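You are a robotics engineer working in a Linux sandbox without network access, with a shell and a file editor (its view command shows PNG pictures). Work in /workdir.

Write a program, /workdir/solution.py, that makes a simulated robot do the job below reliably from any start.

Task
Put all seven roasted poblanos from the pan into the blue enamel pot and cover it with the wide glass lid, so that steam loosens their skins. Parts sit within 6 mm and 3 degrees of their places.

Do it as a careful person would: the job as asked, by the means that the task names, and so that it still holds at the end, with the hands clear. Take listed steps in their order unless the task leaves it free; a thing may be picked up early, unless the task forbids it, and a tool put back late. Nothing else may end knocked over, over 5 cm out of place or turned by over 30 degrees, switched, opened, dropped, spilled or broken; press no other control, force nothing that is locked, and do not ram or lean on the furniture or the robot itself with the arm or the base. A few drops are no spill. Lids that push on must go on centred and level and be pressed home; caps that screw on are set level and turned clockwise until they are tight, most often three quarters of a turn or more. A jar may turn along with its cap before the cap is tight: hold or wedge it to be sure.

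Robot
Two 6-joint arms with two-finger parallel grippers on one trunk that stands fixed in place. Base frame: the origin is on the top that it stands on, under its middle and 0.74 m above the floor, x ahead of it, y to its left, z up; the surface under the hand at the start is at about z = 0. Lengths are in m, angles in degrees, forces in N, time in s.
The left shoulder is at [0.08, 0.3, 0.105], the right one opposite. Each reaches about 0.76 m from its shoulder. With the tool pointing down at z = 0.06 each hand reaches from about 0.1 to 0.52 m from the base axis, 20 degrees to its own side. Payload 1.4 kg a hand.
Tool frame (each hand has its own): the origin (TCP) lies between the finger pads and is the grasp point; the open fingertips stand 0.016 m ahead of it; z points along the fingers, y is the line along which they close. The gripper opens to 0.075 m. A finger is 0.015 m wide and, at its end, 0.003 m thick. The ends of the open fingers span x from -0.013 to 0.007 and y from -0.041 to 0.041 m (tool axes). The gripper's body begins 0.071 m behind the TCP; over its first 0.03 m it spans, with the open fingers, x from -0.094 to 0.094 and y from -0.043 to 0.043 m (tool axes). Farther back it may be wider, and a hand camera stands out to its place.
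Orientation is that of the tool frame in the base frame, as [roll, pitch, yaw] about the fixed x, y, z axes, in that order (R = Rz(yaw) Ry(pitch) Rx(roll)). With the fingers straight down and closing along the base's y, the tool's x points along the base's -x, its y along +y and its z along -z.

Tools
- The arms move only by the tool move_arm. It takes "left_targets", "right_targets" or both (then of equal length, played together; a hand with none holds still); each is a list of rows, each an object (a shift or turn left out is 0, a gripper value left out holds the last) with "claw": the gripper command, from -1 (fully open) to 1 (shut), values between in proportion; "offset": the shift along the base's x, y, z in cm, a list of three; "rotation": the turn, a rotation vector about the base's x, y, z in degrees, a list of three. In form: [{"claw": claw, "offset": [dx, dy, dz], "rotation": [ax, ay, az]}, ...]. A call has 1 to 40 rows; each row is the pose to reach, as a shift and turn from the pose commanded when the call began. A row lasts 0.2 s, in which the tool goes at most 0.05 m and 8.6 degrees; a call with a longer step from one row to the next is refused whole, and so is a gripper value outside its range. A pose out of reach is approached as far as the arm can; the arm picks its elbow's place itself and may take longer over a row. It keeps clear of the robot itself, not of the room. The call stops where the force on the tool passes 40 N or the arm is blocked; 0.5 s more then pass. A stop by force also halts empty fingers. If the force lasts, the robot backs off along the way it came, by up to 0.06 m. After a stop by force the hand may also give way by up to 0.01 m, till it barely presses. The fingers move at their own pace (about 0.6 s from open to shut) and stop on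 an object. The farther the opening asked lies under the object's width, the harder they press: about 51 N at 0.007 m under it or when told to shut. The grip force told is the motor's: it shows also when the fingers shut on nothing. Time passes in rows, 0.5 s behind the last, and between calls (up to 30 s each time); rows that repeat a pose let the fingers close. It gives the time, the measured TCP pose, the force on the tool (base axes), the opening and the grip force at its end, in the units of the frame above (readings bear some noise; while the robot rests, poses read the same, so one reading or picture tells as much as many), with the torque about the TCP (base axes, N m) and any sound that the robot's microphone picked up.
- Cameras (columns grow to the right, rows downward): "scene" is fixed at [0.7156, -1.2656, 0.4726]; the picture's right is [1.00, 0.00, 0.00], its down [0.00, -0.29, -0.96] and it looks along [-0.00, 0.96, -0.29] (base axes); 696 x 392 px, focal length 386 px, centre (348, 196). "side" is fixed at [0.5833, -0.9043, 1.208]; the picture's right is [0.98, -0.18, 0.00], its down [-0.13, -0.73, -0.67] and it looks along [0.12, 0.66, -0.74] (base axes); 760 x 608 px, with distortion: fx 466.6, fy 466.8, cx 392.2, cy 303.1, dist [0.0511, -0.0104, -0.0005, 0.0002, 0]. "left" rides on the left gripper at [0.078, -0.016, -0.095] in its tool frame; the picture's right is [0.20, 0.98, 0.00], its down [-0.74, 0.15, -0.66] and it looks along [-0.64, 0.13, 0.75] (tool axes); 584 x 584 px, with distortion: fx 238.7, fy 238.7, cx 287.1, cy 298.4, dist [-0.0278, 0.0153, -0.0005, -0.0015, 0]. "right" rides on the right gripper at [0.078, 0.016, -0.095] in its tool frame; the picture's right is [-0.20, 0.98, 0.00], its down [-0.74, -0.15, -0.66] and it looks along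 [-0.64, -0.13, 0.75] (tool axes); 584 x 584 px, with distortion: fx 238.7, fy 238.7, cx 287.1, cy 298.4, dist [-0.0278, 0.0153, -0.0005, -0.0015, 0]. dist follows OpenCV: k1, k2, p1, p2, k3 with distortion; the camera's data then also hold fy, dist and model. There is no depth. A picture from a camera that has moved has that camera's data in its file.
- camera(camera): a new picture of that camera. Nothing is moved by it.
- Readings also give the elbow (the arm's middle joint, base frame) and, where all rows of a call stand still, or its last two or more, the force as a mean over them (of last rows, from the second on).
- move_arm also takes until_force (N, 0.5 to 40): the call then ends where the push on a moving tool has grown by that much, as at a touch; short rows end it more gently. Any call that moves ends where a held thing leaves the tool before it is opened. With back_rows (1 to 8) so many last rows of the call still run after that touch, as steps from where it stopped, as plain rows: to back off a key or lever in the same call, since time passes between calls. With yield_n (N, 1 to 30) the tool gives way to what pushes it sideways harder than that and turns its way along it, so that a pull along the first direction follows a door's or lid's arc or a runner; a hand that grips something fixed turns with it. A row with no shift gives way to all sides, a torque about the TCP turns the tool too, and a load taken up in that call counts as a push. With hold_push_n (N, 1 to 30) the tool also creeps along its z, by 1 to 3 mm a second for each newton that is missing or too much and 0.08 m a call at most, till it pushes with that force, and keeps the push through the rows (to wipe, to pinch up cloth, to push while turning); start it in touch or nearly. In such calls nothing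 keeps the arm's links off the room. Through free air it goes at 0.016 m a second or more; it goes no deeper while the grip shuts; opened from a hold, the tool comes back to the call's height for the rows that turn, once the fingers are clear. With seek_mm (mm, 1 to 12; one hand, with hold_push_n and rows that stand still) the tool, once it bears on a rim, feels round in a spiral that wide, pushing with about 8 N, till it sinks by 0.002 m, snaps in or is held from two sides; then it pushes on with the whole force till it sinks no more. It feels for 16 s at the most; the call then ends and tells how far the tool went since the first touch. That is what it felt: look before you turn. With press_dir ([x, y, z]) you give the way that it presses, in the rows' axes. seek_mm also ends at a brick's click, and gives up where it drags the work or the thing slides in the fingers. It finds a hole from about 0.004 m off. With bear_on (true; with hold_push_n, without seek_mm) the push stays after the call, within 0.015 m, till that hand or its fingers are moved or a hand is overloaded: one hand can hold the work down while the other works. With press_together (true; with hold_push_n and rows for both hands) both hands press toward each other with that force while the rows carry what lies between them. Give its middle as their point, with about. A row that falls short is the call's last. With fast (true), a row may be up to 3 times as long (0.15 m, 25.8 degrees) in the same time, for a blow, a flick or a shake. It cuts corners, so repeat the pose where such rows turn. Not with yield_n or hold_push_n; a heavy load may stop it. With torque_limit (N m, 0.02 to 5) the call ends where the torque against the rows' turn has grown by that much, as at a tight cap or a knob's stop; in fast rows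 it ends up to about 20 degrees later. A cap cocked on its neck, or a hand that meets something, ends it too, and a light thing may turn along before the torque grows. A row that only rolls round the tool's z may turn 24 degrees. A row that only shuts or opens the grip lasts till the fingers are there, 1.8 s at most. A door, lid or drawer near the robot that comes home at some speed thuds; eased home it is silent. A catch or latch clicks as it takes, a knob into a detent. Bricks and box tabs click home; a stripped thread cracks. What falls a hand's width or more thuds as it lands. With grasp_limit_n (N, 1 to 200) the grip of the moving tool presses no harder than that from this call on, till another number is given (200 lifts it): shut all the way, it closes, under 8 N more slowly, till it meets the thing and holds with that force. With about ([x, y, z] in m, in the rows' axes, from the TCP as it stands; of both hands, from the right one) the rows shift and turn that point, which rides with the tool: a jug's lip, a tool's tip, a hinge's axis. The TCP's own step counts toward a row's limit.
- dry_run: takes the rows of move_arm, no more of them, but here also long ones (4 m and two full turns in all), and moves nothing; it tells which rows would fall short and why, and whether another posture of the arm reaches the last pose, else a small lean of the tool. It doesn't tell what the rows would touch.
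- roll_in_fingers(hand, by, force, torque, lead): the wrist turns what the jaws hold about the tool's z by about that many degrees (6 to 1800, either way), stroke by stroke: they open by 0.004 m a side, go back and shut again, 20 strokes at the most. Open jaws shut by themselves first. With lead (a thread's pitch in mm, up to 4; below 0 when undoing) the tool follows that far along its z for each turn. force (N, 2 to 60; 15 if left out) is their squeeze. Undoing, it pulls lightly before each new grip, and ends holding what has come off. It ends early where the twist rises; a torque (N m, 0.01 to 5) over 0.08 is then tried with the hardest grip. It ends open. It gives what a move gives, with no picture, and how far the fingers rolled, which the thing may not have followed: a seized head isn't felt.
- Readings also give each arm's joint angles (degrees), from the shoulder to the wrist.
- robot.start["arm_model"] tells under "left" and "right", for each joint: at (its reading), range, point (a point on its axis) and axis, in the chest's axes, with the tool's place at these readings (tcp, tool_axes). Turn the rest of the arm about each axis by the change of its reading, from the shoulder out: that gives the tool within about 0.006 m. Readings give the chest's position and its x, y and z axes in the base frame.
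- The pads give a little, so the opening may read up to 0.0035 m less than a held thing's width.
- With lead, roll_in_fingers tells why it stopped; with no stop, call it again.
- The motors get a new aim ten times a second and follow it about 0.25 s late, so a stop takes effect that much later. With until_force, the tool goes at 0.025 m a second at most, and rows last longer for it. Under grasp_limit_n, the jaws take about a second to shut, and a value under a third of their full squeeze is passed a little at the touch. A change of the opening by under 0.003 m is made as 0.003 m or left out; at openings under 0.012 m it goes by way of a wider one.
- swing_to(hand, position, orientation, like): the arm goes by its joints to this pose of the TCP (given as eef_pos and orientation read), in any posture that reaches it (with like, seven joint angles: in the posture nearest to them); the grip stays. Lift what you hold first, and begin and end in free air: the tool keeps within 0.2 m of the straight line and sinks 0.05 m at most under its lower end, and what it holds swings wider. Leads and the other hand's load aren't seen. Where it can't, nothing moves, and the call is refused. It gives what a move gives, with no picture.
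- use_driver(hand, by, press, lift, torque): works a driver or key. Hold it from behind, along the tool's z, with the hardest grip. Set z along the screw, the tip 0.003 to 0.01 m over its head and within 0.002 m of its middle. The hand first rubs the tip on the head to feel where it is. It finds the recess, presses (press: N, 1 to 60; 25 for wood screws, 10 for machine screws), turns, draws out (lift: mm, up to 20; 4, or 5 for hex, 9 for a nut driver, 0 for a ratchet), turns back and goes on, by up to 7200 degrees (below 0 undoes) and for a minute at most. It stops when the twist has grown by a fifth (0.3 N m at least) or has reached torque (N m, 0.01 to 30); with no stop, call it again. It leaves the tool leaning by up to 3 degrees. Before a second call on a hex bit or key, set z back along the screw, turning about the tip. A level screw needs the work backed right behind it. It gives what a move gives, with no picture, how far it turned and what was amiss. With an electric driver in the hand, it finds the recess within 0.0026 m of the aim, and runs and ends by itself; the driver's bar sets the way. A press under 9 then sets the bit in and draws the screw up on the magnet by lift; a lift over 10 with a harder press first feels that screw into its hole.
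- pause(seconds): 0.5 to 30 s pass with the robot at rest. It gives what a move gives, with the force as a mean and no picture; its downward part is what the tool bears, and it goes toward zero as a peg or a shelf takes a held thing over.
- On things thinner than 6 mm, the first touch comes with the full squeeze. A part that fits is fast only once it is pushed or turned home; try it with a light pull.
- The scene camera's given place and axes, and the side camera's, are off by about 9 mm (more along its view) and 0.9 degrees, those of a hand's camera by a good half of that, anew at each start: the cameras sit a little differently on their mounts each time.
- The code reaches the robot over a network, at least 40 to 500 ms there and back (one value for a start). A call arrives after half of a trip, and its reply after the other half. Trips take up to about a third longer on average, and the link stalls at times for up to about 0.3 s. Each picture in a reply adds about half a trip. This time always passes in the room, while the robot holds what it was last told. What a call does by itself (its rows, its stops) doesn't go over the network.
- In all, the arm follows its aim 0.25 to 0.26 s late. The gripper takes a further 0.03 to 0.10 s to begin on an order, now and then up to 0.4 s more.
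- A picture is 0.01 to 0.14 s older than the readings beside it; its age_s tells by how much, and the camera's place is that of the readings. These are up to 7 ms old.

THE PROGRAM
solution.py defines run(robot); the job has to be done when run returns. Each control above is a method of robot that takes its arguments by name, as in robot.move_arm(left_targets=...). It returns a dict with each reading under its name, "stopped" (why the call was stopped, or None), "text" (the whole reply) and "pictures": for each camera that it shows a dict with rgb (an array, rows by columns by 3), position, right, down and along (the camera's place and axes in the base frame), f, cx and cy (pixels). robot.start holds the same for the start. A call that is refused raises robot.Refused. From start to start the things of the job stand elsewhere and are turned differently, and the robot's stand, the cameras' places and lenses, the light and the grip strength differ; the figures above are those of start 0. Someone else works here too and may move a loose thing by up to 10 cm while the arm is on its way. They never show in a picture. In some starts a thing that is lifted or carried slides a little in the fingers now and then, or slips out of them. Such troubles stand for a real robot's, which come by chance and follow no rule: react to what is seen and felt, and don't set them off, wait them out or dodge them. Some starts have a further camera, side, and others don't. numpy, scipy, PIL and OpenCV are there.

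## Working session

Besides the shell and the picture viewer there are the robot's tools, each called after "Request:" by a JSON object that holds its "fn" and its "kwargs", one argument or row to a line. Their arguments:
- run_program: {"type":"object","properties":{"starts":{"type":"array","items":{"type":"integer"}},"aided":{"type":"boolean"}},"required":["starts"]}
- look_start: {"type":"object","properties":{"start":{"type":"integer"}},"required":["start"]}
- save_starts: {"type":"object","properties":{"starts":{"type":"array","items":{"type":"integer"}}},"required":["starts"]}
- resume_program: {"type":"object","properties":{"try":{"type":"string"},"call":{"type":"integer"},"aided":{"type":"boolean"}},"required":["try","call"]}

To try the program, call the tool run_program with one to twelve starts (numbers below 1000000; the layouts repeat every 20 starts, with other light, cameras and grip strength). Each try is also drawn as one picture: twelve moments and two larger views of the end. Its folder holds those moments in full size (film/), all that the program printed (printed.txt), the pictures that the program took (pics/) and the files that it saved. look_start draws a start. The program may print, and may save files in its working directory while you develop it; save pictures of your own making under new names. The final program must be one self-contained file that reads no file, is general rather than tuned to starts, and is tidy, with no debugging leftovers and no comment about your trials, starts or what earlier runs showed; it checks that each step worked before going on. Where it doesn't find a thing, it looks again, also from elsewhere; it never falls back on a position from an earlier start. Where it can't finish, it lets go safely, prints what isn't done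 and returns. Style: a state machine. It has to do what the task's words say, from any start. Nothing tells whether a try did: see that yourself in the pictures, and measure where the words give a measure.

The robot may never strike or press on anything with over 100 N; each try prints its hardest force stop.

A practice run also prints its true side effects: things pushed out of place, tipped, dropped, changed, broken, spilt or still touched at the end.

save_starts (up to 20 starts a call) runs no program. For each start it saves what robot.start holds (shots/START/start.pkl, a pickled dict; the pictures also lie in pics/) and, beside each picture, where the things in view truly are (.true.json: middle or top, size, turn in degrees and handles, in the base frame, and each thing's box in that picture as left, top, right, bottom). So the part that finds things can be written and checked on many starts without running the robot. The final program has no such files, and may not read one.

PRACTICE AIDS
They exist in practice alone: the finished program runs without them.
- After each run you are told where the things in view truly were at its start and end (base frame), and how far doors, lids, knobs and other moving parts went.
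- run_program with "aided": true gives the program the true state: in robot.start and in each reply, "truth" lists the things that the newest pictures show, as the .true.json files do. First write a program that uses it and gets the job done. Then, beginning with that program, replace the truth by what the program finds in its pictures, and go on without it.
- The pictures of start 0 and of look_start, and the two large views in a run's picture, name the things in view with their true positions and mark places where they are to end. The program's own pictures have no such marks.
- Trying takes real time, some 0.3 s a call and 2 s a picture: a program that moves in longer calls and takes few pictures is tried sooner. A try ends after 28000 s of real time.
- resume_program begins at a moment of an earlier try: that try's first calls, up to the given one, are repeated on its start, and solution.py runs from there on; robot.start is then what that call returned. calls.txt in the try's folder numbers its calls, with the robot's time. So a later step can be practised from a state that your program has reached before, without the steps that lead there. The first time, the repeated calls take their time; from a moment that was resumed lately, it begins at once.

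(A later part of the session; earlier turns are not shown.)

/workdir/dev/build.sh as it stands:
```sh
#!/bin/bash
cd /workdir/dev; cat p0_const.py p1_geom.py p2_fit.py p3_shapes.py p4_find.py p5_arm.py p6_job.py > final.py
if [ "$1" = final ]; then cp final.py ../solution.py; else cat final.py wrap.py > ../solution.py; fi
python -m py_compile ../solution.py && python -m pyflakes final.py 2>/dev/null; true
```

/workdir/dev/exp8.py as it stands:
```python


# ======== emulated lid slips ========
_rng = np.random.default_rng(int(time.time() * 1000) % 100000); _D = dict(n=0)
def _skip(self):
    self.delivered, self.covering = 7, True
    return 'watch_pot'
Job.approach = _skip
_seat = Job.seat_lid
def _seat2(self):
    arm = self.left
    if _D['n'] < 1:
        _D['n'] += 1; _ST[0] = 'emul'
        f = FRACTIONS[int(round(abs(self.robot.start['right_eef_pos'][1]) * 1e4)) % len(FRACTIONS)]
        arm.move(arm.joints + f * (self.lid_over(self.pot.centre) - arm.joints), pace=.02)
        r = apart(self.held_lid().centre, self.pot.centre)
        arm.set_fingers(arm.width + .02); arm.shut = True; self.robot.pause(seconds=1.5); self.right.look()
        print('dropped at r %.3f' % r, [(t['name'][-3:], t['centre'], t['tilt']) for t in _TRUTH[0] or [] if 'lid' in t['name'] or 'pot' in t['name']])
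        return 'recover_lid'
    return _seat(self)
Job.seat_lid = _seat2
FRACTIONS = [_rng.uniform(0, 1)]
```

Request:
{"fn": "run_program", "kwargs": {
  "starts": [3,12,9,14,15,18,19,7],
  "aided": true
}}

```text
start 3: the program ran to its end; ended at 99 s after 64 calls; force stops 0; side effects: none; picture: runs/023_start3/film.png
truly, at the start (base frame, m): blue enamel pot middle [0.286, 0.088, 0.055], turned 180.0 degrees; roasted poblano middle [0.452, -0.197, 0.021], turned -156.0 degrees; roasted poblano middle [0.376, -0.182, 0.021], turned 13.0 degrees; roasted poblano middle [0.296, -0.197, 0.021], turned -159.0 degrees; roasted poblano middle [0.216, -0.197, 0.021], turned -169.0 degrees; roasted poblano middle [0.42, -0.323, 0.021], turned 28.0 degrees; roasted poblano middle [0.333, -0.339, 0.021], turned -170.0 degrees; roasted poblano middle [0.251, -0.323, 0.021], turned 23.0 degrees; wide glass lid middle [0.331, 0.428, 0.03], turned 86.0 degrees; roasting pan middle [0.335, -0.261, 0.007], turned 90.0 degrees; mill spindle middle [0.205, -0.498, 0.098], turned 90.0 degrees; spindle block middle [0.205, -0.52, 0.019], turned 90.0 degrees; crank washer middle [0.205, -0.548, 0.039], turned 90.0 degrees; clay dish middle [0.06, -0.505, 0.019], turned 90.0 degrees; nylon bush middle [0.145, -0.602, 0.012], turned 90.0 degrees
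truly, at the end (base frame, m): blue enamel pot middle [0.286, 0.087, 0.055], turned 180.0 degrees; roasted poblano middle [0.452, -0.197, 0.021], turned -156.0 degrees; roasted poblano middle [0.376, -0.182, 0.021], turned 13.0 degrees; roasted poblano middle [0.296, -0.197, 0.021], turned -159.0 degrees; roasted poblano middle [0.216, -0.197, 0.021], turned -169.0 degrees; roasted poblano middle [0.42, -0.323, 0.021], turned 28.0 degrees; roasted poblano middle [0.333, -0.339, 0.021], turned -170.0 degrees; roasted poblano middle [0.251, -0.323, 0.021], turned 23.0 degrees; wide glass lid middle [0.285, 0.088, 0.132], turned 10.0 degrees; roasting pan middle [0.335, -0.261, 0.007], turned 90.0 degrees; mill spindle middle [0.205, -0.498, 0.098], turned 90.0 degrees
dropped at r 0.182 [('pot', [0.286, 0.087, 0.055], 0), ('lid', [0.383, 0.311, 0.086], 26)]
{'find_pot': 1, 'approach': 1, 'find_lid': 2, 'take_lid': 2, 'seat_lid': 2, 'recover_lid': 1} in 7 covered True t 98.2

start 12: the program ran to its end; ended at 95 s after 62 calls; force stops 0; side effects: none; picture: runs/023_start12/film.png
truly, at the start (base frame, m): blue enamel pot middle [0.337, 0.084, 0.055], turned 169.0 degrees; roasted poblano middle [0.497, -0.194, 0.021], turned -154.0 degrees; roasted poblano middle [0.421, -0.181, 0.021], turned 14.0 degrees; roasted poblano middle [0.341, -0.198, 0.021], turned -157.0 degrees; roasted poblano middle [0.262, -0.2, 0.021], turned -167.0 degrees; roasted poblano middle [0.468, -0.322, 0.021], turned 29.0 degrees; roasted poblano middle [0.382, -0.339, 0.021], turned -168.0 degrees; roasted poblano middle [0.299, -0.326, 0.021], turned 24.0 degrees; wide glass lid middle [0.364, 0.423, 0.03], turned 94.0 degrees; roasting pan middle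 [0.382, -0.261, 0.007], turned 91.0 degrees; mill spindle middle [0.255, -0.498, 0.098], turned 90.0 degrees; spindle block middle [0.255, -0.52, 0.019], turned 90.0 degrees; clay dish middle [0.11, -0.505, 0.019], turned 90.0 degrees; nylon bush middle [0.195, -0.602, 0.012], turned 90.0 degrees; wing nut middle [0.275, -0.65, 0.01], turned -170.0 degrees; feed worm middle [0.205, -0.665, 0.017], turned 90.0 degrees
truly, at the end (base frame, m): blue enamel pot middle [0.337, 0.083, 0.055], turned 169.0 degrees; roasted poblano middle [0.497, -0.194, 0.021], turned -154.0 degrees; roasted poblano middle [0.421, -0.181, 0.021], turned 14.0 degrees; roasted poblano middle [0.341, -0.198, 0.021], turned -157.0 degrees; roasted poblano middle [0.262, -0.2, 0.021], turned -167.0 degrees; roasted poblano middle [0.468, -0.322, 0.021], turned 29.0 degrees; roasted poblano middle [0.382, -0.339, 0.021], turned -168.0 degrees; roasted poblano middle [0.299, -0.326, 0.021], turned 24.0 degrees; wide glass lid middle [0.336, 0.084, 0.132], turned 25.0 degrees; roasting pan middle [0.382, -0.261, 0.007], turned 91.0 degrees; mill spindle middle [0.255, -0.498, 0.098], turned 90.0 degrees
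dropped at r 0.215 [('pot', [0.337, 0.083, 0.055], 0), ('lid', [0.392, 0.323, 0.085], 26)]
{'find_pot': 1, 'approach': 1, 'find_lid': 2, 'take_lid': 2, 'seat_lid': 2, 'recover_lid': 1} in 7 covered True t 94.7

start 9: the program ran to its end; ended at 100 s after 68 calls; force stops 0; side effects: none; picture: runs/023_start9/film.png
truly, at the start (base frame, m): blue enamel pot middle [0.4, -0.02, 0.055], turned 165.0 degrees; roasted poblano middle [0.541, -0.293, 0.021], turned -156.0 degrees; roasted poblano middle [0.465, -0.277, 0.021], turned 13.0 degrees; roasted poblano middle [0.385, -0.292, 0.021], turned -159.0 degrees; roasted poblano middle [0.305, -0.292, 0.021], turned -169.0 degrees; roasted poblano middle [0.508, -0.419, 0.021], turned 28.0 degrees; roasted poblano middle [0.422, -0.434, 0.021], turned -170.0 degrees; roasted poblano middle [0.339, -0.419, 0.021], turned 23.0 degrees; wide glass lid middle [0.437, 0.326, 0.03], turned 95.0 degrees; roasting pan middle [0.424, -0.357, 0.007], turned 90.0 degrees; mill spindle middle [0.305, -0.598, 0.098], turned 90.0 degrees; spindle block middle [0.305, -0.62, 0.019], turned 90.0 degrees; crank washer middle [0.305, -0.648, 0.039], turned 90.0 degrees; clay dish middle [0.16, -0.605, 0.019], turned 90.0 degrees; slotted divider middle [0.369, 0.27, -0.31], turned 90.0 degrees; slotted divider middle [0.333, 0.27, -0.31], turned 90.0 degrees
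truly, at the end (base frame, m): blue enamel pot middle [0.4, -0.02, 0.055], turned 165.0 degrees; roasted poblano middle [0.541, -0.293, 0.021], turned -156.0 degrees; roasted poblano middle [0.465, -0.277, 0.021], turned 13.0 degrees; roasted poblano middle [0.385, -0.292, 0.021], turned -159.0 degrees; roasted poblano middle [0.305, -0.292, 0.021], turned -169.0 degrees; roasted poblano middle [0.508, -0.419, 0.021], turned 28.0 degrees; roasted poblano middle [0.422, -0.434, 0.021], turned -170.0 degrees; roasted poblano middle [0.339, -0.419, 0.021], turned 23.0 degrees; wide glass lid middle [0.4, -0.019, 0.132], turned 52.0 degrees; roasting pan middle [0.424, -0.357, 0.007], turned 90.0 degrees; mill spindle middle [0.305, -0.598, 0.098], turned 90.0 degrees
dropped at r 0.229 [('pot', [0.4, -0.02, 0.055], 0), ('lid', [0.463, 0.215, 0.086], 26)]
{'find_pot': 1, 'approach': 1, 'find_lid': 2, 'take_lid': 2, 'seat_lid': 2, 'recover_lid': 1} in 7 covered True t 99.7

start 14: the program ran to its end; ended at 85 s after 61 calls; force stops 0; side effects: none; picture: runs/023_start14/film.png
truly, at the start (base frame, m): blue enamel pot middle [0.35, 0.08, 0.055], turned 165.0 degrees; roasted poblano middle [0.497, -0.205, 0.021], turned -158.0 degrees; roasted poblano middle [0.422, -0.186, 0.021], turned 10.0 degrees; roasted poblano middle [0.341, -0.197, 0.021], turned -161.0 degrees; roasted poblano middle [0.262, -0.193, 0.021], turned -171.0 degrees; roasted poblano middle [0.459, -0.33, 0.021], turned 25.0 degrees; roasted poblano middle [0.372, -0.341, 0.021], turned -172.0 degrees; roasted poblano middle [0.29, -0.321, 0.021], turned 20.0 degrees; wide glass lid middle [0.401, 0.422, 0.03], turned 86.0 degrees; roasting pan middle [0.377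, -0.263, 0.007], turned 87.0 degrees; mill spindle middle [0.255, -0.498, 0.098], turned 90.0 degrees; spindle block middle [0.255, -0.52, 0.019], turned 90.0 degrees; clay dish middle [0.11, -0.505, 0.019], turned 90.0 degrees; nylon bush middle [0.195, -0.602, 0.012], turned 90.0 degrees; wing nut middle [0.275, -0.65, 0.01], turned -170.0 degrees; feed worm middle [0.205, -0.665, 0.017], turned 90.0 degrees
truly, at the end (base frame, m): blue enamel pot middle [0.35, 0.08, 0.055], turned 165.0 degrees; roasted poblano middle [0.497, -0.205, 0.021], turned -158.0 degrees; roasted poblano middle [0.422, -0.186, 0.021], turned 10.0 degrees; roasted poblano middle [0.341, -0.197, 0.021], turned -161.0 degrees; roasted poblano middle [0.262, -0.193, 0.021], turned -171.0 degrees; roasted poblano middle [0.459, -0.33, 0.021], turned 25.0 degrees; roasted poblano middle [0.372, -0.341, 0.021], turned -172.0 degrees; roasted poblano middle [0.29, -0.321, 0.021], turned 20.0 degrees; wide glass lid middle [0.35, 0.08, 0.132], turned 29.0 degrees; roasting pan middle [0.377, -0.263, 0.007], turned 87.0 degrees; mill spindle middle [0.255, -0.498, 0.098], turned 90.0 degrees
dropped at r 0.284 [('pot', [0.35, 0.08, 0.055], 0), ('lid', [0.4, 0.376, 0.03], 0)]
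{'find_pot': 1, 'approach': 1, 'find_lid': 2, 'take_lid': 2, 'seat_lid': 2, 'recover_lid': 1} in 7 covered True t 85.3

start 15: the program ran to its end; ended at 109 s after 61 calls; force stops 0; side effects: none; picture: runs/023_start15/film.png
truly, at the start (base frame, m): blue enamel pot middle [0.302, 0.087, 0.055], turned 171.0 degrees; roasted poblano middle [0.487, -0.202, 0.021], turned -156.0 degrees; roasted poblano middle [0.411, -0.186, 0.021], turned 12.0 degrees; roasted poblano middle [0.331, -0.2, 0.021], turned -159.0 degrees; roasted poblano middle [0.251, -0.198, 0.021], turned -169.0 degrees; roasted poblano middle [0.453, -0.328, 0.021], turned 27.0 degrees; roasted poblano middle [0.366, -0.342, 0.021], turned -170.0 degrees; roasted poblano middle [0.283, -0.325, 0.021], turned 22.0 degrees; wide glass lid middle [0.42, 0.43, 0.03], turned -2.0 degrees; roasting pan middle [0.369, -0.265, 0.007], turned 89.0 degrees; mill spindle middle [0.255, -0.498, 0.098], turned 90.0 degrees; spindle block middle [0.255, -0.52, 0.019], turned 90.0 degrees; crank washer middle [0.255, -0.548, 0.039], turned 90.0 degrees; clay dish middle [0.11, -0.505, 0.019], turned 90.0 degrees; nylon bush middle [0.195, -0.602, 0.012], turned 90.0 degrees; wing nut middle [0.275, -0.65, 0.01], turned -170.0 degrees
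truly, at the end (base frame, m): blue enamel pot middle [0.302, 0.087, 0.055], turned 171.0 degrees; roasted poblano middle [0.487, -0.202, 0.021], turned -156.0 degrees; roasted poblano middle [0.411, -0.186, 0.021], turned 12.0 degrees; roasted poblano middle [0.331, -0.2, 0.021], turned -159.0 degrees; roasted poblano middle [0.251, -0.198, 0.021], turned -169.0 degrees; roasted poblano middle [0.453, -0.328, 0.021], turned 27.0 degrees; roasted poblano middle [0.366, -0.342, 0.021], turned -170.0 degrees; roasted poblano middle [0.283, -0.325, 0.021], turned 22.0 degrees; wide glass lid middle [0.301, 0.087, 0.132], turned -86.0 degrees; roasting pan middle [0.369, -0.265, 0.007], turned 89.0 degrees; mill spindle middle [0.255, -0.498, 0.098], turned 90.0 degrees
dropped at r 0.109 [('pot', [0.302, 0.087, 0.055], 0), ('lid', [0.473, 0.317, 0.03], 0)]
{'find_pot': 1, 'approach': 1, 'find_lid': 2, 'take_lid': 2, 'seat_lid': 2, 'recover_lid': 1} in 7 covered True t 108.2

start 18: the program ran to its end; ended at 89 s after 63 calls; force stops 0; side effects: none; picture: runs/023_start18/film.png
truly, at the start (base frame, m): blue enamel pot middle [0.38, 0.135, 0.055], turned 168.0 degrees; roasted poblano middle [0.558, -0.145, 0.021], turned -155.0 degrees; roasted poblano middle [0.481, -0.13, 0.021], turned 13.0 degrees; roasted poblano middle [0.401, -0.146, 0.021], turned -158.0 degrees; roasted poblano middle [0.322, -0.146, 0.021], turned -168.0 degrees; roasted poblano middle [0.526, -0.272, 0.021], turned 28.0 degrees; roasted poblano middle [0.44, -0.288, 0.021], turned -169.0 degrees; roasted poblano middle [0.357, -0.273, 0.021], turned 23.0 degrees; wide glass lid middle [0.425, 0.461, 0.03], turned 90.0 degrees; roasting pan middle [0.441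, -0.21, 0.007], turned 90.0 degrees; mill spindle middle [0.305, -0.448, 0.098], turned 90.0 degrees; spindle block middle [0.305, -0.47, 0.019], turned 90.0 degrees; clay dish middle [0.16, -0.455, 0.019], turned 90.0 degrees; nylon bush middle [0.245, -0.552, 0.012], turned 90.0 degrees; feed worm middle [0.255, -0.615, 0.017], turned 90.0 degrees; crank grip middle [0.193, -0.64, 0.021], turned 90.0 degrees
truly, at the end (base frame, m): blue enamel pot middle [0.38, 0.135, 0.055], turned 168.0 degrees; roasted poblano middle [0.558, -0.145, 0.021], turned -155.0 degrees; roasted poblano middle [0.481, -0.13, 0.021], turned 13.0 degrees; roasted poblano middle [0.401, -0.146, 0.021], turned -158.0 degrees; roasted poblano middle [0.322, -0.146, 0.021], turned -168.0 degrees; roasted poblano middle [0.526, -0.272, 0.021], turned 28.0 degrees; roasted poblano middle [0.44, -0.288, 0.021], turned -169.0 degrees; roasted poblano middle [0.357, -0.273, 0.021], turned 23.0 degrees; wide glass lid middle [0.379, 0.135, 0.132], turned 34.0 degrees; roasting pan middle [0.441, -0.21, 0.007], turned 90.0 degrees; mill spindle middle [0.305, -0.448, 0.098], turned 90.0 degrees
dropped at r 0.307 [('pot', [0.38, 0.135, 0.055], 0), ('lid', [0.418, 0.434, 0.03], 0)]
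{'find_pot': 1, 'approach': 1, 'find_lid': 2, 'take_lid': 2, 'seat_lid': 2, 'recover_lid': 1} in 7 covered True t 89.1

start 19: the program ran to its end; ended at 218 s after 130 calls; force stops 0; side effects: none; picture: runs/023_start19/film.png
truly, at the start (base frame, m): blue enamel pot middle [0.388, 0.134, 0.055], turned -174.0 degrees; roasted poblano middle [0.541, -0.137, 0.021], turned -153.0 degrees; roasted poblano middle [0.464, -0.125, 0.021], turned 15.0 degrees; roasted poblano middle [0.385, -0.144, 0.021], turned -156.0 degrees; roasted poblano middle [0.306, -0.148, 0.021], turned -166.0 degrees; roasted poblano middle [0.515, -0.265, 0.021], turned 30.0 degrees; roasted poblano middle [0.429, -0.284, 0.021], turned -167.0 degrees; roasted poblano middle [0.345, -0.273, 0.021], turned 25.0 degrees; wide glass lid middle [0.428, 0.488, 0.03], turned -163.0 degrees; roasting pan middle [0.427, -0.207, 0.007], turned 93.0 degrees; mill spindle middle [0.305, -0.448, 0.098], turned 90.0 degrees; spindle block middle [0.305, -0.47, 0.019], turned 90.0 degrees; crank washer middle [0.305, -0.498, 0.039], turned 90.0 degrees; clay dish middle [0.16, -0.455, 0.019], turned 90.0 degrees; nylon bush middle [0.245, -0.552, 0.012], turned 90.0 degrees; corn husk tamale middle [0.351, 0.202, -0.284], turned 90.0 degrees
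truly, at the end (base frame, m): blue enamel pot middle [0.388, 0.133, 0.055], turned -174.0 degrees; roasted poblano middle [0.541, -0.137, 0.021], turned -153.0 degrees; roasted poblano middle [0.464, -0.125, 0.021], turned 15.0 degrees; roasted poblano middle [0.385, -0.144, 0.021], turned -156.0 degrees; roasted poblano middle [0.306, -0.148, 0.021], turned -166.0 degrees; roasted poblano middle [0.515, -0.265, 0.021], turned 30.0 degrees; roasted poblano middle [0.429, -0.284, 0.021], turned -167.0 degrees; roasted poblano middle [0.345, -0.273, 0.021], turned 25.0 degrees; wide glass lid middle [0.386, 0.133, 0.132], turned 126.0 degrees; roasting pan middle [0.427, -0.207, 0.007], turned 93.0 degrees; mill spindle middle [0.305, -0.448, 0.098], turned 90.0 degrees
dropped at r 0.109 [('pot', [0.388, 0.134, 0.055], 0), ('lid', [0.476, 0.361, 0.086], 26)]
{'find_pot': 1, 'approach': 1, 'find_lid': 3, 'take_lid': 3, 'seat_lid': 3, 'recover_lid': 2} in 7 covered True t 217.0

start 7: the program ran to its end; ended at 101 s after 65 calls; force stops 0; side effects: none; picture: runs/023_start7/film.png
truly, at the start (base frame, m): blue enamel pot middle [0.4, 0.13, 0.055], turned 165.0 degrees; roasted poblano middle [0.547, -0.141, 0.021], turned -156.0 degrees; roasted poblano middle [0.471, -0.124, 0.021], turned 12.0 degrees; roasted poblano middle [0.391, -0.138, 0.021], turned -159.0 degrees; roasted poblano middle [0.311, -0.137, 0.021], turned -169.0 degrees; roasted poblano middle [0.513, -0.267, 0.021], turned 27.0 degrees; roasted poblano middle [0.426, -0.28, 0.021], turned -170.0 degrees; roasted poblano middle [0.344, -0.264, 0.021], turned 22.0 degrees; wide glass lid middle [0.444, 0.472, 0.03], turned 95.0 degrees; roasting pan middle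 [0.429, -0.203, 0.007], turned 89.0 degrees; mill spindle middle [0.305, -0.448, 0.098], turned 90.0 degrees; spindle block middle [0.305, -0.47, 0.019], turned 90.0 degrees; crank washer middle [0.305, -0.498, 0.039], turned 90.0 degrees; clay dish middle [0.16, -0.455, 0.019], turned 90.0 degrees; nylon bush middle [0.245, -0.552, 0.012], turned 90.0 degrees; wing nut middle [0.325, -0.6, 0.01], turned -170.0 degrees
truly, at the end (base frame, m): blue enamel pot middle [0.4, 0.13, 0.055], turned 165.0 degrees; roasted poblano middle [0.547, -0.141, 0.021], turned -156.0 degrees; roasted poblano middle [0.471, -0.124, 0.021], turned 12.0 degrees; roasted poblano middle [0.391, -0.138, 0.021], turned -159.0 degrees; roasted poblano middle [0.311, -0.137, 0.021], turned -169.0 degrees; roasted poblano middle [0.513, -0.267, 0.021], turned 27.0 degrees; roasted poblano middle [0.426, -0.28, 0.021], turned -170.0 degrees; roasted poblano middle [0.344, -0.264, 0.021], turned 22.0 degrees; wide glass lid middle [0.399, 0.129, 0.132], turned 39.0 degrees; roasting pan middle [0.429, -0.203, 0.007], turned 89.0 degrees; mill spindle middle [0.305, -0.448, 0.098], turned 90.0 degrees
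dropped at r 0.263 [('pot', [0.4, 0.13, 0.055], 0), ('lid', [0.442, 0.389, 0.084], 25)]
{'find_pot': 1, 'approach': 1, 'find_lid': 2, 'take_lid': 2, 'seat_lid': 2, 'recover_lid': 1} in 7 covered True t 101.0
```

```bash
cd /workdir/dev && awk '/STATE seat_lid/{n++} n==2' ../runs/023_start19/dev.log | grep -E "STATE|REL|move|EXC" | head -50 | cut -c1-210; sed -i 's/^FRACTIONS.*/FRACTIONS = [_rng.uniform(0.72, 1)]/' exp8.py; ./build.sh && cat exp8.py >> ../solution.py
```

```text
STATE seat_lid t 194.2 call 117 skewR [ 1.9  0.7 -0.5] 0.0 w 0.0749 gf 0.1 in 7
   move l ok goal [0.392 0.133 0.208] err [-2.8 -1.4 -0.4] lean 24 roll 0 w 0.0388 F [7.3, -3.0, -2.4] call 118
      REL (array([  1.7,   2. , 147.4]), array([-0.5,  0.7])) [([0.388, 0.133, 0.055], 0), ([0.39, 0.136, 0.178], 1)]
   move l ok goal [0.387 0.129 0.182] err [0.1 1.7 0.6] lean 24 roll 1 w 0.0388 F [6.5, -2.7, -2.7] call 120
      REL (array([ -0.2,   3.1, 122.5]), array([0.3, 0.4])) [([0.388, 0.133, 0.055], 0), ([0.388, 0.135, 0.154], 1)]
   move l ok goal [0.387 0.128 0.182] err [-0.2 -0.2  0.2] lean 25 roll 1 w 0.0388 F [6.3, -2.2, -2.8] call 122
      REL (array([ -0.2,   0.4, 122.1]), array([0.4, 0. ])) [([0.388, 0.133, 0.055], 0), ([0.387, 0.132, 0.153], 0)]
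   move l ok goal [0.387 0.128 0.152] err [-0.9  1.5  8. ] lean 25 roll 1 w 0.0388 F [5.2, -2.1, -0.4] call 124
      REL (array([ -1.2,   0.9, 100.6]), array([ 0. , -0.4])) [([0.388, 0.133, 0.055], 0), ([0.386, 0.133, 0.132], 0)]
STATE let_go_of_lid t 207.7 call 125 skewR [ 1.9  0.7 -0.5] 0.0 w 0.0749 gf 0.0 in 7
   move l ok goal [0.363 0.142 0.214] err [-2.2  4.1  2.8] lean 25 roll 1 w 0.0749 F [0.9, -2.0, -1.8] call 128
   move l ok goal [0.219 0.359 0.267] err [-5.2 -2.8  0.9] lean 31 roll -13 w 0.0749 F [2.3, -1.1, 2.0] call 129
STATE check_cover t 217.0 call 129 skewR [ 1.9  0.7 -0.5] 0.0 w 0.0749 gf 0.0 in 7
      REL (array([ -1. ,   0.8, 100.8]), array([-0. , -0.3])) [([0.388, 0.133, 0.055], 0), ([0.386, 0.133, 0.132], 0)]
```

Request:
{"fn": "run_program", "kwargs": {
  "starts": [3,12,9,15,19,7],
  "aided": true
}}

```text
start 3: the program ran to its end; ended at 103 s after 65 calls; force stops 0; side effects: none; picture: runs/024_start3/film.png
truly, at the start (base frame, m): blue enamel pot middle [0.286, 0.088, 0.055], turned 180.0 degrees; roasted poblano middle [0.452, -0.197, 0.021], turned -156.0 degrees; roasted poblano middle [0.376, -0.182, 0.021], turned 13.0 degrees; roasted poblano middle [0.296, -0.197, 0.021], turned -159.0 degrees; roasted poblano middle [0.216, -0.197, 0.021], turned -169.0 degrees; roasted poblano middle [0.42, -0.323, 0.021], turned 28.0 degrees; roasted poblano middle [0.333, -0.339, 0.021], turned -170.0 degrees; roasted poblano middle [0.251, -0.323, 0.021], turned 23.0 degrees; wide glass lid middle [0.331, 0.428, 0.03], turned 86.0 degrees; roasting pan middle [0.335, -0.261, 0.007], turned 90.0 degrees; mill spindle middle [0.205, -0.498, 0.098], turned 90.0 degrees; spindle block middle [0.205, -0.52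, 0.019], turned 90.0 degrees; crank washer middle [0.205, -0.548, 0.039], turned 90.0 degrees; clay dish middle [0.06, -0.505, 0.019], turned 90.0 degrees; nylon bush middle [0.145, -0.602, 0.012], turned 90.0 degrees
truly, at the end (base frame, m): blue enamel pot middle [0.286, 0.088, 0.055], turned 180.0 degrees; roasted poblano middle [0.452, -0.197, 0.021], turned -156.0 degrees; roasted poblano middle [0.376, -0.182, 0.021], turned 13.0 degrees; roasted poblano middle [0.296, -0.197, 0.021], turned -159.0 degrees; roasted poblano middle [0.216, -0.197, 0.021], turned -169.0 degrees; roasted poblano middle [0.42, -0.323, 0.021], turned 28.0 degrees; roasted poblano middle [0.333, -0.339, 0.021], turned -170.0 degrees; roasted poblano middle [0.251, -0.323, 0.021], turned 23.0 degrees; wide glass lid middle [0.285, 0.088, 0.132], turned 18.0 degrees; roasting pan middle [0.335, -0.261, 0.007], turned 90.0 degrees; mill spindle middle [0.205, -0.498, 0.098], turned 90.0 degrees
dropped at r 0.071 [('pot', [0.286, 0.088, 0.055], 0), ('lid', [0.337, 0.153, 0.138], 5)]
{'find_pot': 1, 'approach': 1, 'find_lid': 2, 'take_lid': 2, 'seat_lid': 2, 'recover_lid': 1} in 7 covered True t 102.6

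start 12: the program ran to its end; ended at 98 s after 62 calls; force stops 0; side effects: none; picture: runs/024_start12/film.png
truly, at the start (base frame, m): blue enamel pot middle [0.337, 0.084, 0.055], turned 169.0 degrees; roasted poblano middle [0.497, -0.194, 0.021], turned -154.0 degrees; roasted poblano middle [0.421, -0.181, 0.021], turned 14.0 degrees; roasted poblano middle [0.341, -0.198, 0.021], turned -157.0 degrees; roasted poblano middle [0.262, -0.2, 0.021], turned -167.0 degrees; roasted poblano middle [0.468, -0.322, 0.021], turned 29.0 degrees; roasted poblano middle [0.382, -0.339, 0.021], turned -168.0 degrees; roasted poblano middle [0.299, -0.326, 0.021], turned 24.0 degrees; wide glass lid middle [0.364, 0.423, 0.03], turned 94.0 degrees; roasting pan middle [0.382, -0.261, 0.007], turned 91.0 degrees; mill spindle middle [0.255, -0.498, 0.098], turned 90.0 degrees; spindle block middle [0.255, -0.52, 0.019], turned 90.0 degrees; clay dish middle [0.11, -0.505, 0.019], turned 90.0 degrees; nylon bush middle [0.195, -0.602, 0.012], turned 90.0 degrees; wing nut middle [0.275, -0.65, 0.01], turned -170.0 degrees; feed worm middle [0.205, -0.665, 0.017], turned 90.0 degrees
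truly, at the end (base frame, m): blue enamel pot middle [0.337, 0.084, 0.055], turned 169.0 degrees; roasted poblano middle [0.497, -0.194, 0.021], turned -154.0 degrees; roasted poblano middle [0.421, -0.181, 0.021], turned 14.0 degrees; roasted poblano middle [0.341, -0.198, 0.021], turned -157.0 degrees; roasted poblano middle [0.262, -0.2, 0.021], turned -167.0 degrees; roasted poblano middle [0.468, -0.322, 0.021], turned 29.0 degrees; roasted poblano middle [0.382, -0.339, 0.021], turned -168.0 degrees; roasted poblano middle [0.299, -0.326, 0.021], turned 24.0 degrees; wide glass lid middle [0.338, 0.083, 0.132], turned 30.0 degrees; roasting pan middle [0.382, -0.261, 0.007], turned 91.0 degrees; mill spindle middle [0.255, -0.498, 0.098], turned 90.0 degrees
dropped at r 0.052 [('pot', [0.337, 0.084, 0.055], 0), ('lid', [0.357, 0.123, 0.14], 0)]
{'find_pot': 1, 'approach': 1, 'find_lid': 2, 'take_lid': 2, 'seat_lid': 2, 'recover_lid': 1} in 7 covered True t 97.5

start 9: the program ran to its end; ended at 101 s after 65 calls; force stops 0; side effects: none; picture: runs/024_start9/film.png
truly, at the start (base frame, m): blue enamel pot middle [0.4, -0.02, 0.055], turned 165.0 degrees; roasted poblano middle [0.541, -0.293, 0.021], turned -156.0 degrees; roasted poblano middle [0.465, -0.277, 0.021], turned 13.0 degrees; roasted poblano middle [0.385, -0.292, 0.021], turned -159.0 degrees; roasted poblano middle [0.305, -0.292, 0.021], turned -169.0 degrees; roasted poblano middle [0.508, -0.419, 0.021], turned 28.0 degrees; roasted poblano middle [0.422, -0.434, 0.021], turned -170.0 degrees; roasted poblano middle [0.339, -0.419, 0.021], turned 23.0 degrees; wide glass lid middle [0.437, 0.326, 0.03], turned 95.0 degrees; roasting pan middle [0.424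, -0.357, 0.007], turned 90.0 degrees; mill spindle middle [0.305, -0.598, 0.098], turned 90.0 degrees; spindle block middle [0.305, -0.62, 0.019], turned 90.0 degrees; crank washer middle [0.305, -0.648, 0.039], turned 90.0 degrees; clay dish middle [0.16, -0.605, 0.019], turned 90.0 degrees; slotted divider middle [0.369, 0.27, -0.31], turned 90.0 degrees; slotted divider middle [0.333, 0.27, -0.31], turned 90.0 degrees
truly, at the end (base frame, m): blue enamel pot middle [0.4, -0.02, 0.055], turned 165.0 degrees; roasted poblano middle [0.541, -0.293, 0.021], turned -156.0 degrees; roasted poblano middle [0.465, -0.277, 0.021], turned 13.0 degrees; roasted poblano middle [0.385, -0.292, 0.021], turned -159.0 degrees; roasted poblano middle [0.305, -0.292, 0.021], turned -169.0 degrees; roasted poblano middle [0.508, -0.419, 0.021], turned 28.0 degrees; roasted poblano middle [0.422, -0.434, 0.021], turned -170.0 degrees; roasted poblano middle [0.339, -0.419, 0.021], turned 23.0 degrees; wide glass lid middle [0.4, -0.019, 0.132], turned 48.0 degrees; roasting pan middle [0.424, -0.357, 0.007], turned 90.0 degrees; mill spindle middle [0.305, -0.598, 0.098], turned 90.0 degrees
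dropped at r 0.048 [('pot', [0.4, -0.02, 0.055], 0), ('lid', [0.434, 0.024, 0.139], 5)]
{'find_pot': 1, 'approach': 1, 'find_lid': 2, 'take_lid': 2, 'seat_lid': 2, 'recover_lid': 1} in 7 covered True t 100.3

start 15: the program ran to its end; ended at 109 s after 58 calls; force stops 0; side effects: none; picture: runs/024_start15/film.png
truly, at the start (base frame, m): blue enamel pot middle [0.302, 0.087, 0.055], turned 171.0 degrees; roasted poblano middle [0.487, -0.202, 0.021], turned -156.0 degrees; roasted poblano middle [0.411, -0.186, 0.021], turned 12.0 degrees; roasted poblano middle [0.331, -0.2, 0.021], turned -159.0 degrees; roasted poblano middle [0.251, -0.198, 0.021], turned -169.0 degrees; roasted poblano middle [0.453, -0.328, 0.021], turned 27.0 degrees; roasted poblano middle [0.366, -0.342, 0.021], turned -170.0 degrees; roasted poblano middle [0.283, -0.325, 0.021], turned 22.0 degrees; wide glass lid middle [0.42, 0.43, 0.03], turned -2.0 degrees; roasting pan middle [0.369, -0.265, 0.007], turned 89.0 degrees; mill spindle middle [0.255, -0.498, 0.098], turned 90.0 degrees; spindle block middle [0.255, -0.52, 0.019], turned 90.0 degrees; crank washer middle [0.255, -0.548, 0.039], turned 90.0 degrees; clay dish middle [0.11, -0.505, 0.019], turned 90.0 degrees; nylon bush middle [0.195, -0.602, 0.012], turned 90.0 degrees; wing nut middle [0.275, -0.65, 0.01], turned -170.0 degrees
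truly, at the end (base frame, m): blue enamel pot middle [0.302, 0.087, 0.055], turned 171.0 degrees; roasted poblano middle [0.487, -0.202, 0.021], turned -156.0 degrees; roasted poblano middle [0.411, -0.186, 0.021], turned 12.0 degrees; roasted poblano middle [0.331, -0.2, 0.021], turned -159.0 degrees; roasted poblano middle [0.251, -0.198, 0.021], turned -169.0 degrees; roasted poblano middle [0.453, -0.328, 0.021], turned 27.0 degrees; roasted poblano middle [0.366, -0.342, 0.021], turned -170.0 degrees; roasted poblano middle [0.283, -0.325, 0.021], turned 22.0 degrees; wide glass lid middle [0.302, 0.085, 0.132], turned -62.0 degrees; roasting pan middle [0.369, -0.265, 0.007], turned 89.0 degrees; mill spindle middle [0.255, -0.498, 0.098], turned 90.0 degrees
dropped at r 0.055 [('pot', [0.302, 0.087, 0.055], 0), ('lid', [0.342, 0.132, 0.139], 5)]
{'find_pot': 1, 'approach': 1, 'find_lid': 2, 'take_lid': 2, 'seat_lid': 2, 'recover_lid': 1} in 7 covered True t 108.5

start 19: the program ran to its end; ended at 107 s after 60 calls; force stops 0; side effects: none; picture: runs/024_start19/film.png
truly, at the start (base frame, m): blue enamel pot middle [0.388, 0.134, 0.055], turned -174.0 degrees; roasted poblano middle [0.541, -0.137, 0.021], turned -153.0 degrees; roasted poblano middle [0.464, -0.125, 0.021], turned 15.0 degrees; roasted poblano middle [0.385, -0.144, 0.021], turned -156.0 degrees; roasted poblano middle [0.306, -0.148, 0.021], turned -166.0 degrees; roasted poblano middle [0.515, -0.265, 0.021], turned 30.0 degrees; roasted poblano middle [0.429, -0.284, 0.021], turned -167.0 degrees; roasted poblano middle [0.345, -0.273, 0.021], turned 25.0 degrees; wide glass lid middle [0.428, 0.488, 0.03], turned -163.0 degrees; roasting pan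 middle [0.427, -0.207, 0.007], turned 93.0 degrees; mill spindle middle [0.305, -0.448, 0.098], turned 90.0 degrees; spindle block middle [0.305, -0.47, 0.019], turned 90.0 degrees; crank washer middle [0.305, -0.498, 0.039], turned 90.0 degrees; clay dish middle [0.16, -0.455, 0.019], turned 90.0 degrees; nylon bush middle [0.245, -0.552, 0.012], turned 90.0 degrees; corn husk tamale middle [0.351, 0.202, -0.284], turned 90.0 degrees
truly, at the end (base frame, m): blue enamel pot middle [0.388, 0.134, 0.055], turned -174.0 degrees; roasted poblano middle [0.541, -0.137, 0.021], turned -153.0 degrees; roasted poblano middle [0.464, -0.125, 0.021], turned 15.0 degrees; roasted poblano middle [0.385, -0.144, 0.021], turned -156.0 degrees; roasted poblano middle [0.306, -0.148, 0.021], turned -166.0 degrees; roasted poblano middle [0.515, -0.265, 0.021], turned 30.0 degrees; roasted poblano middle [0.429, -0.284, 0.021], turned -167.0 degrees; roasted poblano middle [0.345, -0.273, 0.021], turned 25.0 degrees; wide glass lid middle [0.388, 0.132, 0.132], turned 142.0 degrees; roasting pan middle [0.427, -0.207, 0.007], turned 93.0 degrees; mill spindle middle [0.305, -0.448, 0.098], turned 90.0 degrees
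dropped at r 0.051 [('pot', [0.388, 0.134, 0.055], 0), ('lid', [0.414, 0.189, 0.139], 5)]
{'find_pot': 1, 'approach': 1, 'find_lid': 2, 'take_lid': 2, 'seat_lid': 2, 'recover_lid': 1} in 7 covered True t 106.5

start 7: the program ran to its end; ended at 104 s after 64 calls; force stops 0; side effects: none; picture: runs/024_start7/film.png
truly, at the start (base frame, m): blue enamel pot middle [0.4, 0.13, 0.055], turned 165.0 degrees; roasted poblano middle [0.547, -0.141, 0.021], turned -156.0 degrees; roasted poblano middle [0.471, -0.124, 0.021], turned 12.0 degrees; roasted poblano middle [0.391, -0.138, 0.021], turned -159.0 degrees; roasted poblano middle [0.311, -0.137, 0.021], turned -169.0 degrees; roasted poblano middle [0.513, -0.267, 0.021], turned 27.0 degrees; roasted poblano middle [0.426, -0.28, 0.021], turned -170.0 degrees; roasted poblano middle [0.344, -0.264, 0.021], turned 22.0 degrees; wide glass lid middle [0.444, 0.472, 0.03], turned 95.0 degrees; roasting pan middle [0.429, -0.203, 0.007], turned 89.0 degrees; mill spindle middle [0.305, -0.448, 0.098], turned 90.0 degrees; spindle block middle [0.305, -0.47, 0.019], turned 90.0 degrees; crank washer middle [0.305, -0.498, 0.039], turned 90.0 degrees; clay dish middle [0.16, -0.455, 0.019], turned 90.0 degrees; nylon bush middle [0.245, -0.552, 0.012], turned 90.0 degrees; wing nut middle [0.325, -0.6, 0.01], turned -170.0 degrees
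truly, at the end (base frame, m): blue enamel pot middle [0.4, 0.13, 0.055], turned 165.0 degrees; roasted poblano middle [0.547, -0.141, 0.021], turned -156.0 degrees; roasted poblano middle [0.471, -0.124, 0.021], turned 12.0 degrees; roasted poblano middle [0.391, -0.138, 0.021], turned -159.0 degrees; roasted poblano middle [0.311, -0.137, 0.021], turned -169.0 degrees; roasted poblano middle [0.513, -0.267, 0.021], turned 27.0 degrees; roasted poblano middle [0.426, -0.28, 0.021], turned -170.0 degrees; roasted poblano middle [0.344, -0.264, 0.021], turned 22.0 degrees; wide glass lid middle [0.4, 0.129, 0.132], turned 39.0 degrees; roasting pan middle [0.429, -0.203, 0.007], turned 89.0 degrees; mill spindle middle [0.305, -0.448, 0.098], turned 90.0 degrees
dropped at r 0.040 [('pot', [0.4, 0.13, 0.055], 0), ('lid', [0.419, 0.166, 0.14], 0)]
{'find_pot': 1, 'approach': 1, 'find_lid': 2, 'take_lid': 2, 'seat_lid': 2, 'recover_lid': 1} in 7 covered True t 103.4
```

```bash
cd /workdir/dev && awk '/STATE seat_lid/{n++} n==1' ../runs/023_start19/dev.log | sed -n '/STATE find_lid/,$p' | grep -E "STATE|REL|move|EXC|STOP|fit_lid \(" | head -60 | cut -c1-190 | sed 's/skewR.*//' 
```

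```text
STATE find_lid t 162.3 call 98 
   move l ok goal [0.283 0.335 0.283] err [-4.5  1.8  1.7] lean 29 roll -6 w 0.0749 F [1.2, 2.1, 2.6] call 99
      fit_lid (array([ 0.474 ,  0.3553,  0.0617, -0.4317,  0.1477]), 0.86)
      fit_lid (array([ 0.4737,  0.3552,  0.062 , -0.4334,  0.1485]), 0.85)
STATE take_lid t 165.2 call 100 
   move l ok goal [0.456 0.412 0.2  ] err [ 4.5  0.3 -1.6] lean 31 roll -11 w 0.0749 F [-5.3, -3.8, -4.8] call 101
      fit_lid (array([ 0.4723,  0.3515,  0.0612, -0.426 ,  0.1609]), 0.95)
   move l ok goal [0.471 0.387 0.146] err [-1.5  0.8  0.6] lean 25 roll -7 w 0.0749 F [-7.3, -2.4, -4.1] call 103
      fit_lid (array([ 0.4721,  0.3486,  0.06  , -0.4198,  0.1633]), 0.91)
   move l ok goal [0.481 0.37  0.109] err [ 0.4  1.2 -5.9] lean 25 roll -4 w 0.0749 F [7.5, 3.4, 2.3] call 105
      fit_lid (array([ 0.4724,  0.3475,  0.0625, -0.4204,  0.1581]), 0.79)
   move l ok goal [0.481 0.369 0.111] err [ 1.1 -1.4 -0.3] lean 25 roll -4 w 0.0749 F [7.3, 4.2, 1.6] call 107
      fit_lid (array([ 0.4718,  0.3473,  0.0629, -0.423 ,  0.1593]), 0.87)
STATE lift_lid t 180.8 call 110 
   move l ok goal [0.482 0.368 0.15 ] err [ -0.6   1.3 -14.3] lean 25 roll -4 w 0.0388 F [-9.5, -3.7, -10.2] call 111
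   move l ok goal [0.472 0.348 0.208] err [ -6.2   0.4 -14.3] lean 24 roll 0 w 0.0388 F [6.1, 1.2, -2.9] call 112
   move l ok goal [0.472 0.348 0.208] err [-4.  -1.8 -7. ] lean 24 roll 0 w 0.0388 F [8.0, 2.0, -1.8] call 113
   move l ok goal [0.472 0.348 0.208] err [0.  1.2 0.1] lean 24 roll 0 w 0.0388 F [0.4, 0.1, -8.1] call 114
   move l ok goal [0.427 0.499 0.208] err [ 1.7  0.2 -3.7] lean 24 roll 0 w 0.0388 F [-5.6, -4.3, -10.9] call 115
STATE watch_pot t 192.5 call 115 
   move r ok goal [ 0.363 -0.075  0.309] err [-0.7 -3.1  0.6] lean 38 roll -49 w 0.0749 F [-3.0, -1.7, -4.1] call 116
```

```bash
cd /workdir/dev && awk '/STATE recover_lid/{n++} n==1' ../runs/023_start19/dev.log | grep -E "STATE|REL|move|EXC|STOP|fit_lid \(|refit" | head -70 | cut -c1-190 | sed 's/skewR.*//' 
```

```text
STATE recover_lid t 47.6 call 28 
   move l ok goal [0.408 0.243 0.268] err [2.1 0.3 2.4] lean 27 roll -0 w 0.0749 F [0.3, -1.1, -2.4] call 33
STATE find_lid t 57.5 call 33 
   move l ok goal [0.249 0.275 0.275] err [-1.2 -1.1  1.5] lean 30 roll -14 w 0.0749 F [1.5, -0.2, 2.1] call 34
      fit_lid (array([ 0.4692,  0.3536,  0.0617, -0.4401,  0.1476]), 0.8)
      fit_lid (array([ 0.4688,  0.3535,  0.062 , -0.4419,  0.1486]), 0.8)
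      fit_lid (array([ 0.3728,  0.1495,  0.1204, -0.0111,  0.0005]), 0.56)
STATE take_lid t 60.0 call 35 
   move l ok goal [0.451 0.412 0.2  ] err [-2.4  1.6 -6.3] lean 31 roll -12 w 0.0749 F [-4.6, -4.6, -5.2] call 36
      fit_lid (array([ 0.4711,  0.3525,  0.0608, -0.4264,  0.1605]), 0.92)
   move l ok goal [0.47  0.388 0.146] err [1.2 1.2 0.5] lean 25 roll -7 w 0.0749 F [-5.8, -2.3, -2.5] call 38
      fit_lid (array([ 0.4713,  0.3492,  0.0605, -0.4206,  0.1604]), 0.89)
   move l ok goal [0.48  0.371 0.109] err [-0.9  0.4 -4.6] lean 25 roll -4 w 0.0749 F [7.7, 3.8, 1.9] call 40
      fit_lid (array([ 0.471 ,  0.3482,  0.0624, -0.4204,  0.1553]), 0.78)
   move l ok goal [0.479 0.37  0.111] err [-0.6  1.  -0.8] lean 25 roll -4 w 0.0749 F [6.6, 4.4, 2.8] call 42
      fit_lid (array([ 0.4713,  0.3483,  0.0624, -0.4222,  0.1563]), 0.84)
STATE lift_lid t 76.9 call 45 
   move l ok goal [0.478 0.371 0.15 ] err [ -0.4   5.7 -16.6] lean 25 roll -4 w 0.0388 F [-9.2, -3.9, -9.8] call 46
   move l ok goal [0.468 0.356 0.208] err [ -5.9  -1.5 -13.5] lean 24 roll 0 w 0.0388 F [6.4, 0.9, -1.2] call 47
   move l ok goal [0.468 0.356 0.208] err [-5.3 -1.  -8.2] lean 24 roll 0 w 0.0388 F [4.9, 0.7, -2.8] call 48
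   move l ok goal [0.468 0.356 0.208] err [ 0.2 -0.5  1.6] lean 24 roll 0 w 0.0388 F [0.0, 0.7, -10.0] call 49
   move l ok goal [0.424 0.499 0.208] err [1.9 0.4 1.6] lean 24 roll 0 w 0.0388 F [-2.8, -2.5, -6.5] call 50
STATE watch_pot t 88.4 call 50 
   move r ok goal [ 0.363 -0.075  0.309] err [ 0.6 -0.7 -4.6] lean 38 roll -49 w 0.0749 F [1.8, 1.7, 0.5] call 51
STATE seat_lid t 90.1 call 52 
   move l ok goal [0.389 0.136 0.208] err [-1.7  0.5  1.3] lean 24 roll -0 w 0.0388 F [7.3, -1.9, -1.5] call 53
      refit_pot_wall (array([ 0.3898,  0.1353,  0.0071, -0.0033,  0.0018]), 0.0)
      fit_lid (array([0.3926, 0.1423, 0.1564, 0.0078, 0.0074]), 0.74)
      REL (array([  2.5,   6.5, 149.4]), array([0.6, 0.3])) [([0.387, 0.134, 0.055], 0), ([0.39, 0.14, 0.181], 1)]
   move l ok goal [0.385 0.131 0.182] err [-1.4  0.9 -1.5] lean 24 roll 1 w 0.0388 F [6.2, -3.0, -2.8] call 55
      refit_pot_wall (array([ 0.3899,  0.1353,  0.0071, -0.0033,  0.0018]), 0.0)
      fit_lid (array([0.3884, 0.1382, 0.1277, 0.0077, 0.0047]), 0.79)
      REL (array([ -1.7,   2.5, 120.6]), array([0.6, 0.2])) [([0.387, 0.134, 0.055], 0), ([0.386, 0.135, 0.152], 1)]
   move l ok goal [0.385 0.13  0.182] err [-1.2  0.5 -1.9] lean 24 roll 1 w 0.0388 F [-3.9, 3.1, -7.2] call 57
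      refit_pot_wall (array([ 0.3899,  0.1353,  0.0071, -0.0033,  0.0018]), 0.0)
      fit_lid (array([0.389 , 0.1375, 0.1277, 0.0044, 0.0034]), 0.79)
      REL (array([ -1. ,   1.8, 120.6]), array([0.4, 0.1])) [([0.387, 0.134, 0.055], 0), ([0.387, 0.134, 0.152], 1)]
   move l ok goal [0.385 0.129 0.182] err [-1.3  0.2 -3. ] lean 24 roll 2 w 0.0388 F [-4.2, 3.5, -9.8] call 59
      refit_pot_wall (array([ 0.3898,  0.1353,  0.0071, -0.0033,  0.0018]), 0.0)
      fit_lid (array([0.3886, 0.136 , 0.1263, 0.0018, 0.0088]), 0.78)
      REL (array([ -1.4,   0.3, 119.3]), array([0.3, 0.4])) [([0.387, 0.134, 0.055], 0), ([0.387, 0.133, 0.151], 1)]
   move l ok goal [0.385 0.129 0.151] err [ 1.2 -0.3 13.6] lean 24 roll 2 w 0.0388 F [5.6, -1.8, 1.8] call 61
      refit_pot_wall (array([ 0.3899,  0.1353,  0.0071, -0.0033,  0.0018]), 0.0)
      fit_lid (array([ 0.392 ,  0.1341,  0.1115, -0.0262, -0.0226]), 0.82)
      REL (array([  1.9,  -1.5, 104.4]), array([-1.3, -1.4])) [([0.387, 0.134, 0.055], 0), ([0.389, 0.131, 0.136], 2)]
   move l ok goal [0.385 0.129 0.153] err [ 0.3 -0.5 11.1] lean 24 roll 2 w 0.0388 F [0.8, 1.2, 4.2] call 63
      refit_pot_wall (array([ 0.3899,  0.1353,  0.0071, -0.0033,  0.0018]), 0.0)
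      fit_lid (array([ 0.392 ,  0.1342,  0.1115, -0.026 , -0.0228]), 0.82)
      REL (array([  1.9,  -1.5, 104.4]), array([-1.3, -1.4])) [([0.387, 0.134, 0.055], 0), ([0.389, 0.131, 0.136], 2)]
   move l ok goal [0.385 0.129 0.151] err [ 0.6 -0.2 12. ] lean 24 roll 2 w 0.0388 F [-3.5, 3.3, 0.5] call 65
      refit_pot_wall (array([ 0.3898,  0.1351,  0.0071, -0.0033,  0.0018]), 0.0)
      fit_lid (array([ 0.392 ,  0.1344,  0.1114, -0.0234, -0.025 ]), 0.81)
      REL (array([  2. ,  -1.1, 104.3]), array([-1.1, -1.5])) [([0.387, 0.134, 0.055], 0), ([0.389, 0.132, 0.136], 2)]
   move l ok goal [0.385 0.128 0.151] err [ 0.7  0.1 12.2] lean 24 roll 2 w 0.0388 F [-4.0, 3.3, 1.7] call 67
      refit_pot_wall (array([ 0.3898,  0.1352,  0.0071, -0.0033,  0.0018]), 0.0)
      fit_lid (array([ 0.3921,  0.1346,  0.1113, -0.022 , -0.0256]), 0.8)
      REL (array([  2.1,  -0.9, 104.2]), array([-1.1, -1.6])) [([0.388, 0.133, 0.055], 0), ([0.389, 0.132, 0.136], 2)]
   move l ok goal [0.385 0.128 0.151] err [ 0.6  0.1 12. ] lean 24 roll 2 w 0.0388 F [-3.3, 3.1, 1.1] call 69
      refit_pot_wall (array([ 0.3898,  0.1351,  0.0071, -0.0033,  0.0018]), 0.0)
      fit_lid (array([ 0.3921,  0.1346,  0.1113, -0.0219, -0.0257]), 0.81)
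      REL (array([  2.1,  -0.9, 104.3]), array([-1.1, -1.6])) [([0.388, 0.133, 0.055], 0), ([0.389, 0.132, 0.136], 2)]
   move l ok goal [0.385 0.129 0.151] err [ 0.6  0.1 12.2] lean 24 roll 2 w 0.0388 F [-3.5, 4.7, 1.7] call 71
      refit_pot_wall (array([ 0.3898,  0.1353,  0.0071, -0.0033,  0.0018]), 0.0)
      fit_lid (array([ 0.3922,  0.1347,  0.1113, -0.0215, -0.0257]), 0.81)
      REL (array([  2.2,  -0.9, 104.2]), array([-1. , -1.6])) [([0.388, 0.133, 0.055], 0), ([0.389, 0.132, 0.136], 2)]
   move l ok goal [0.385 0.129 0.151] err [ 0.7  0.1 12.1] lean 24 roll 2 w 0.0388 F [-3.9, 3.8, 2.0] call 73
      refit_pot_wall (array([ 0.3898,  0.1352,  0.0071, -0.0033,  0.0018]), 0.0)
      fit_lid (array([ 0.3921,  0.1347,  0.1112, -0.0213, -0.0259]), 0.8)
      REL (array([  2.1,  -0.8, 104.2]), array([-1. , -1.6])) [([0.388, 0.133, 0.055], 0), ([0.389, 0.132, 0.136], 2)]
   move l ok goal [0.385 0.128 0.151] err [ 0.6  0.1 12.1] lean 24 roll 2 w 0.0388 F [-3.2, 4.2, 1.6] call 75
```

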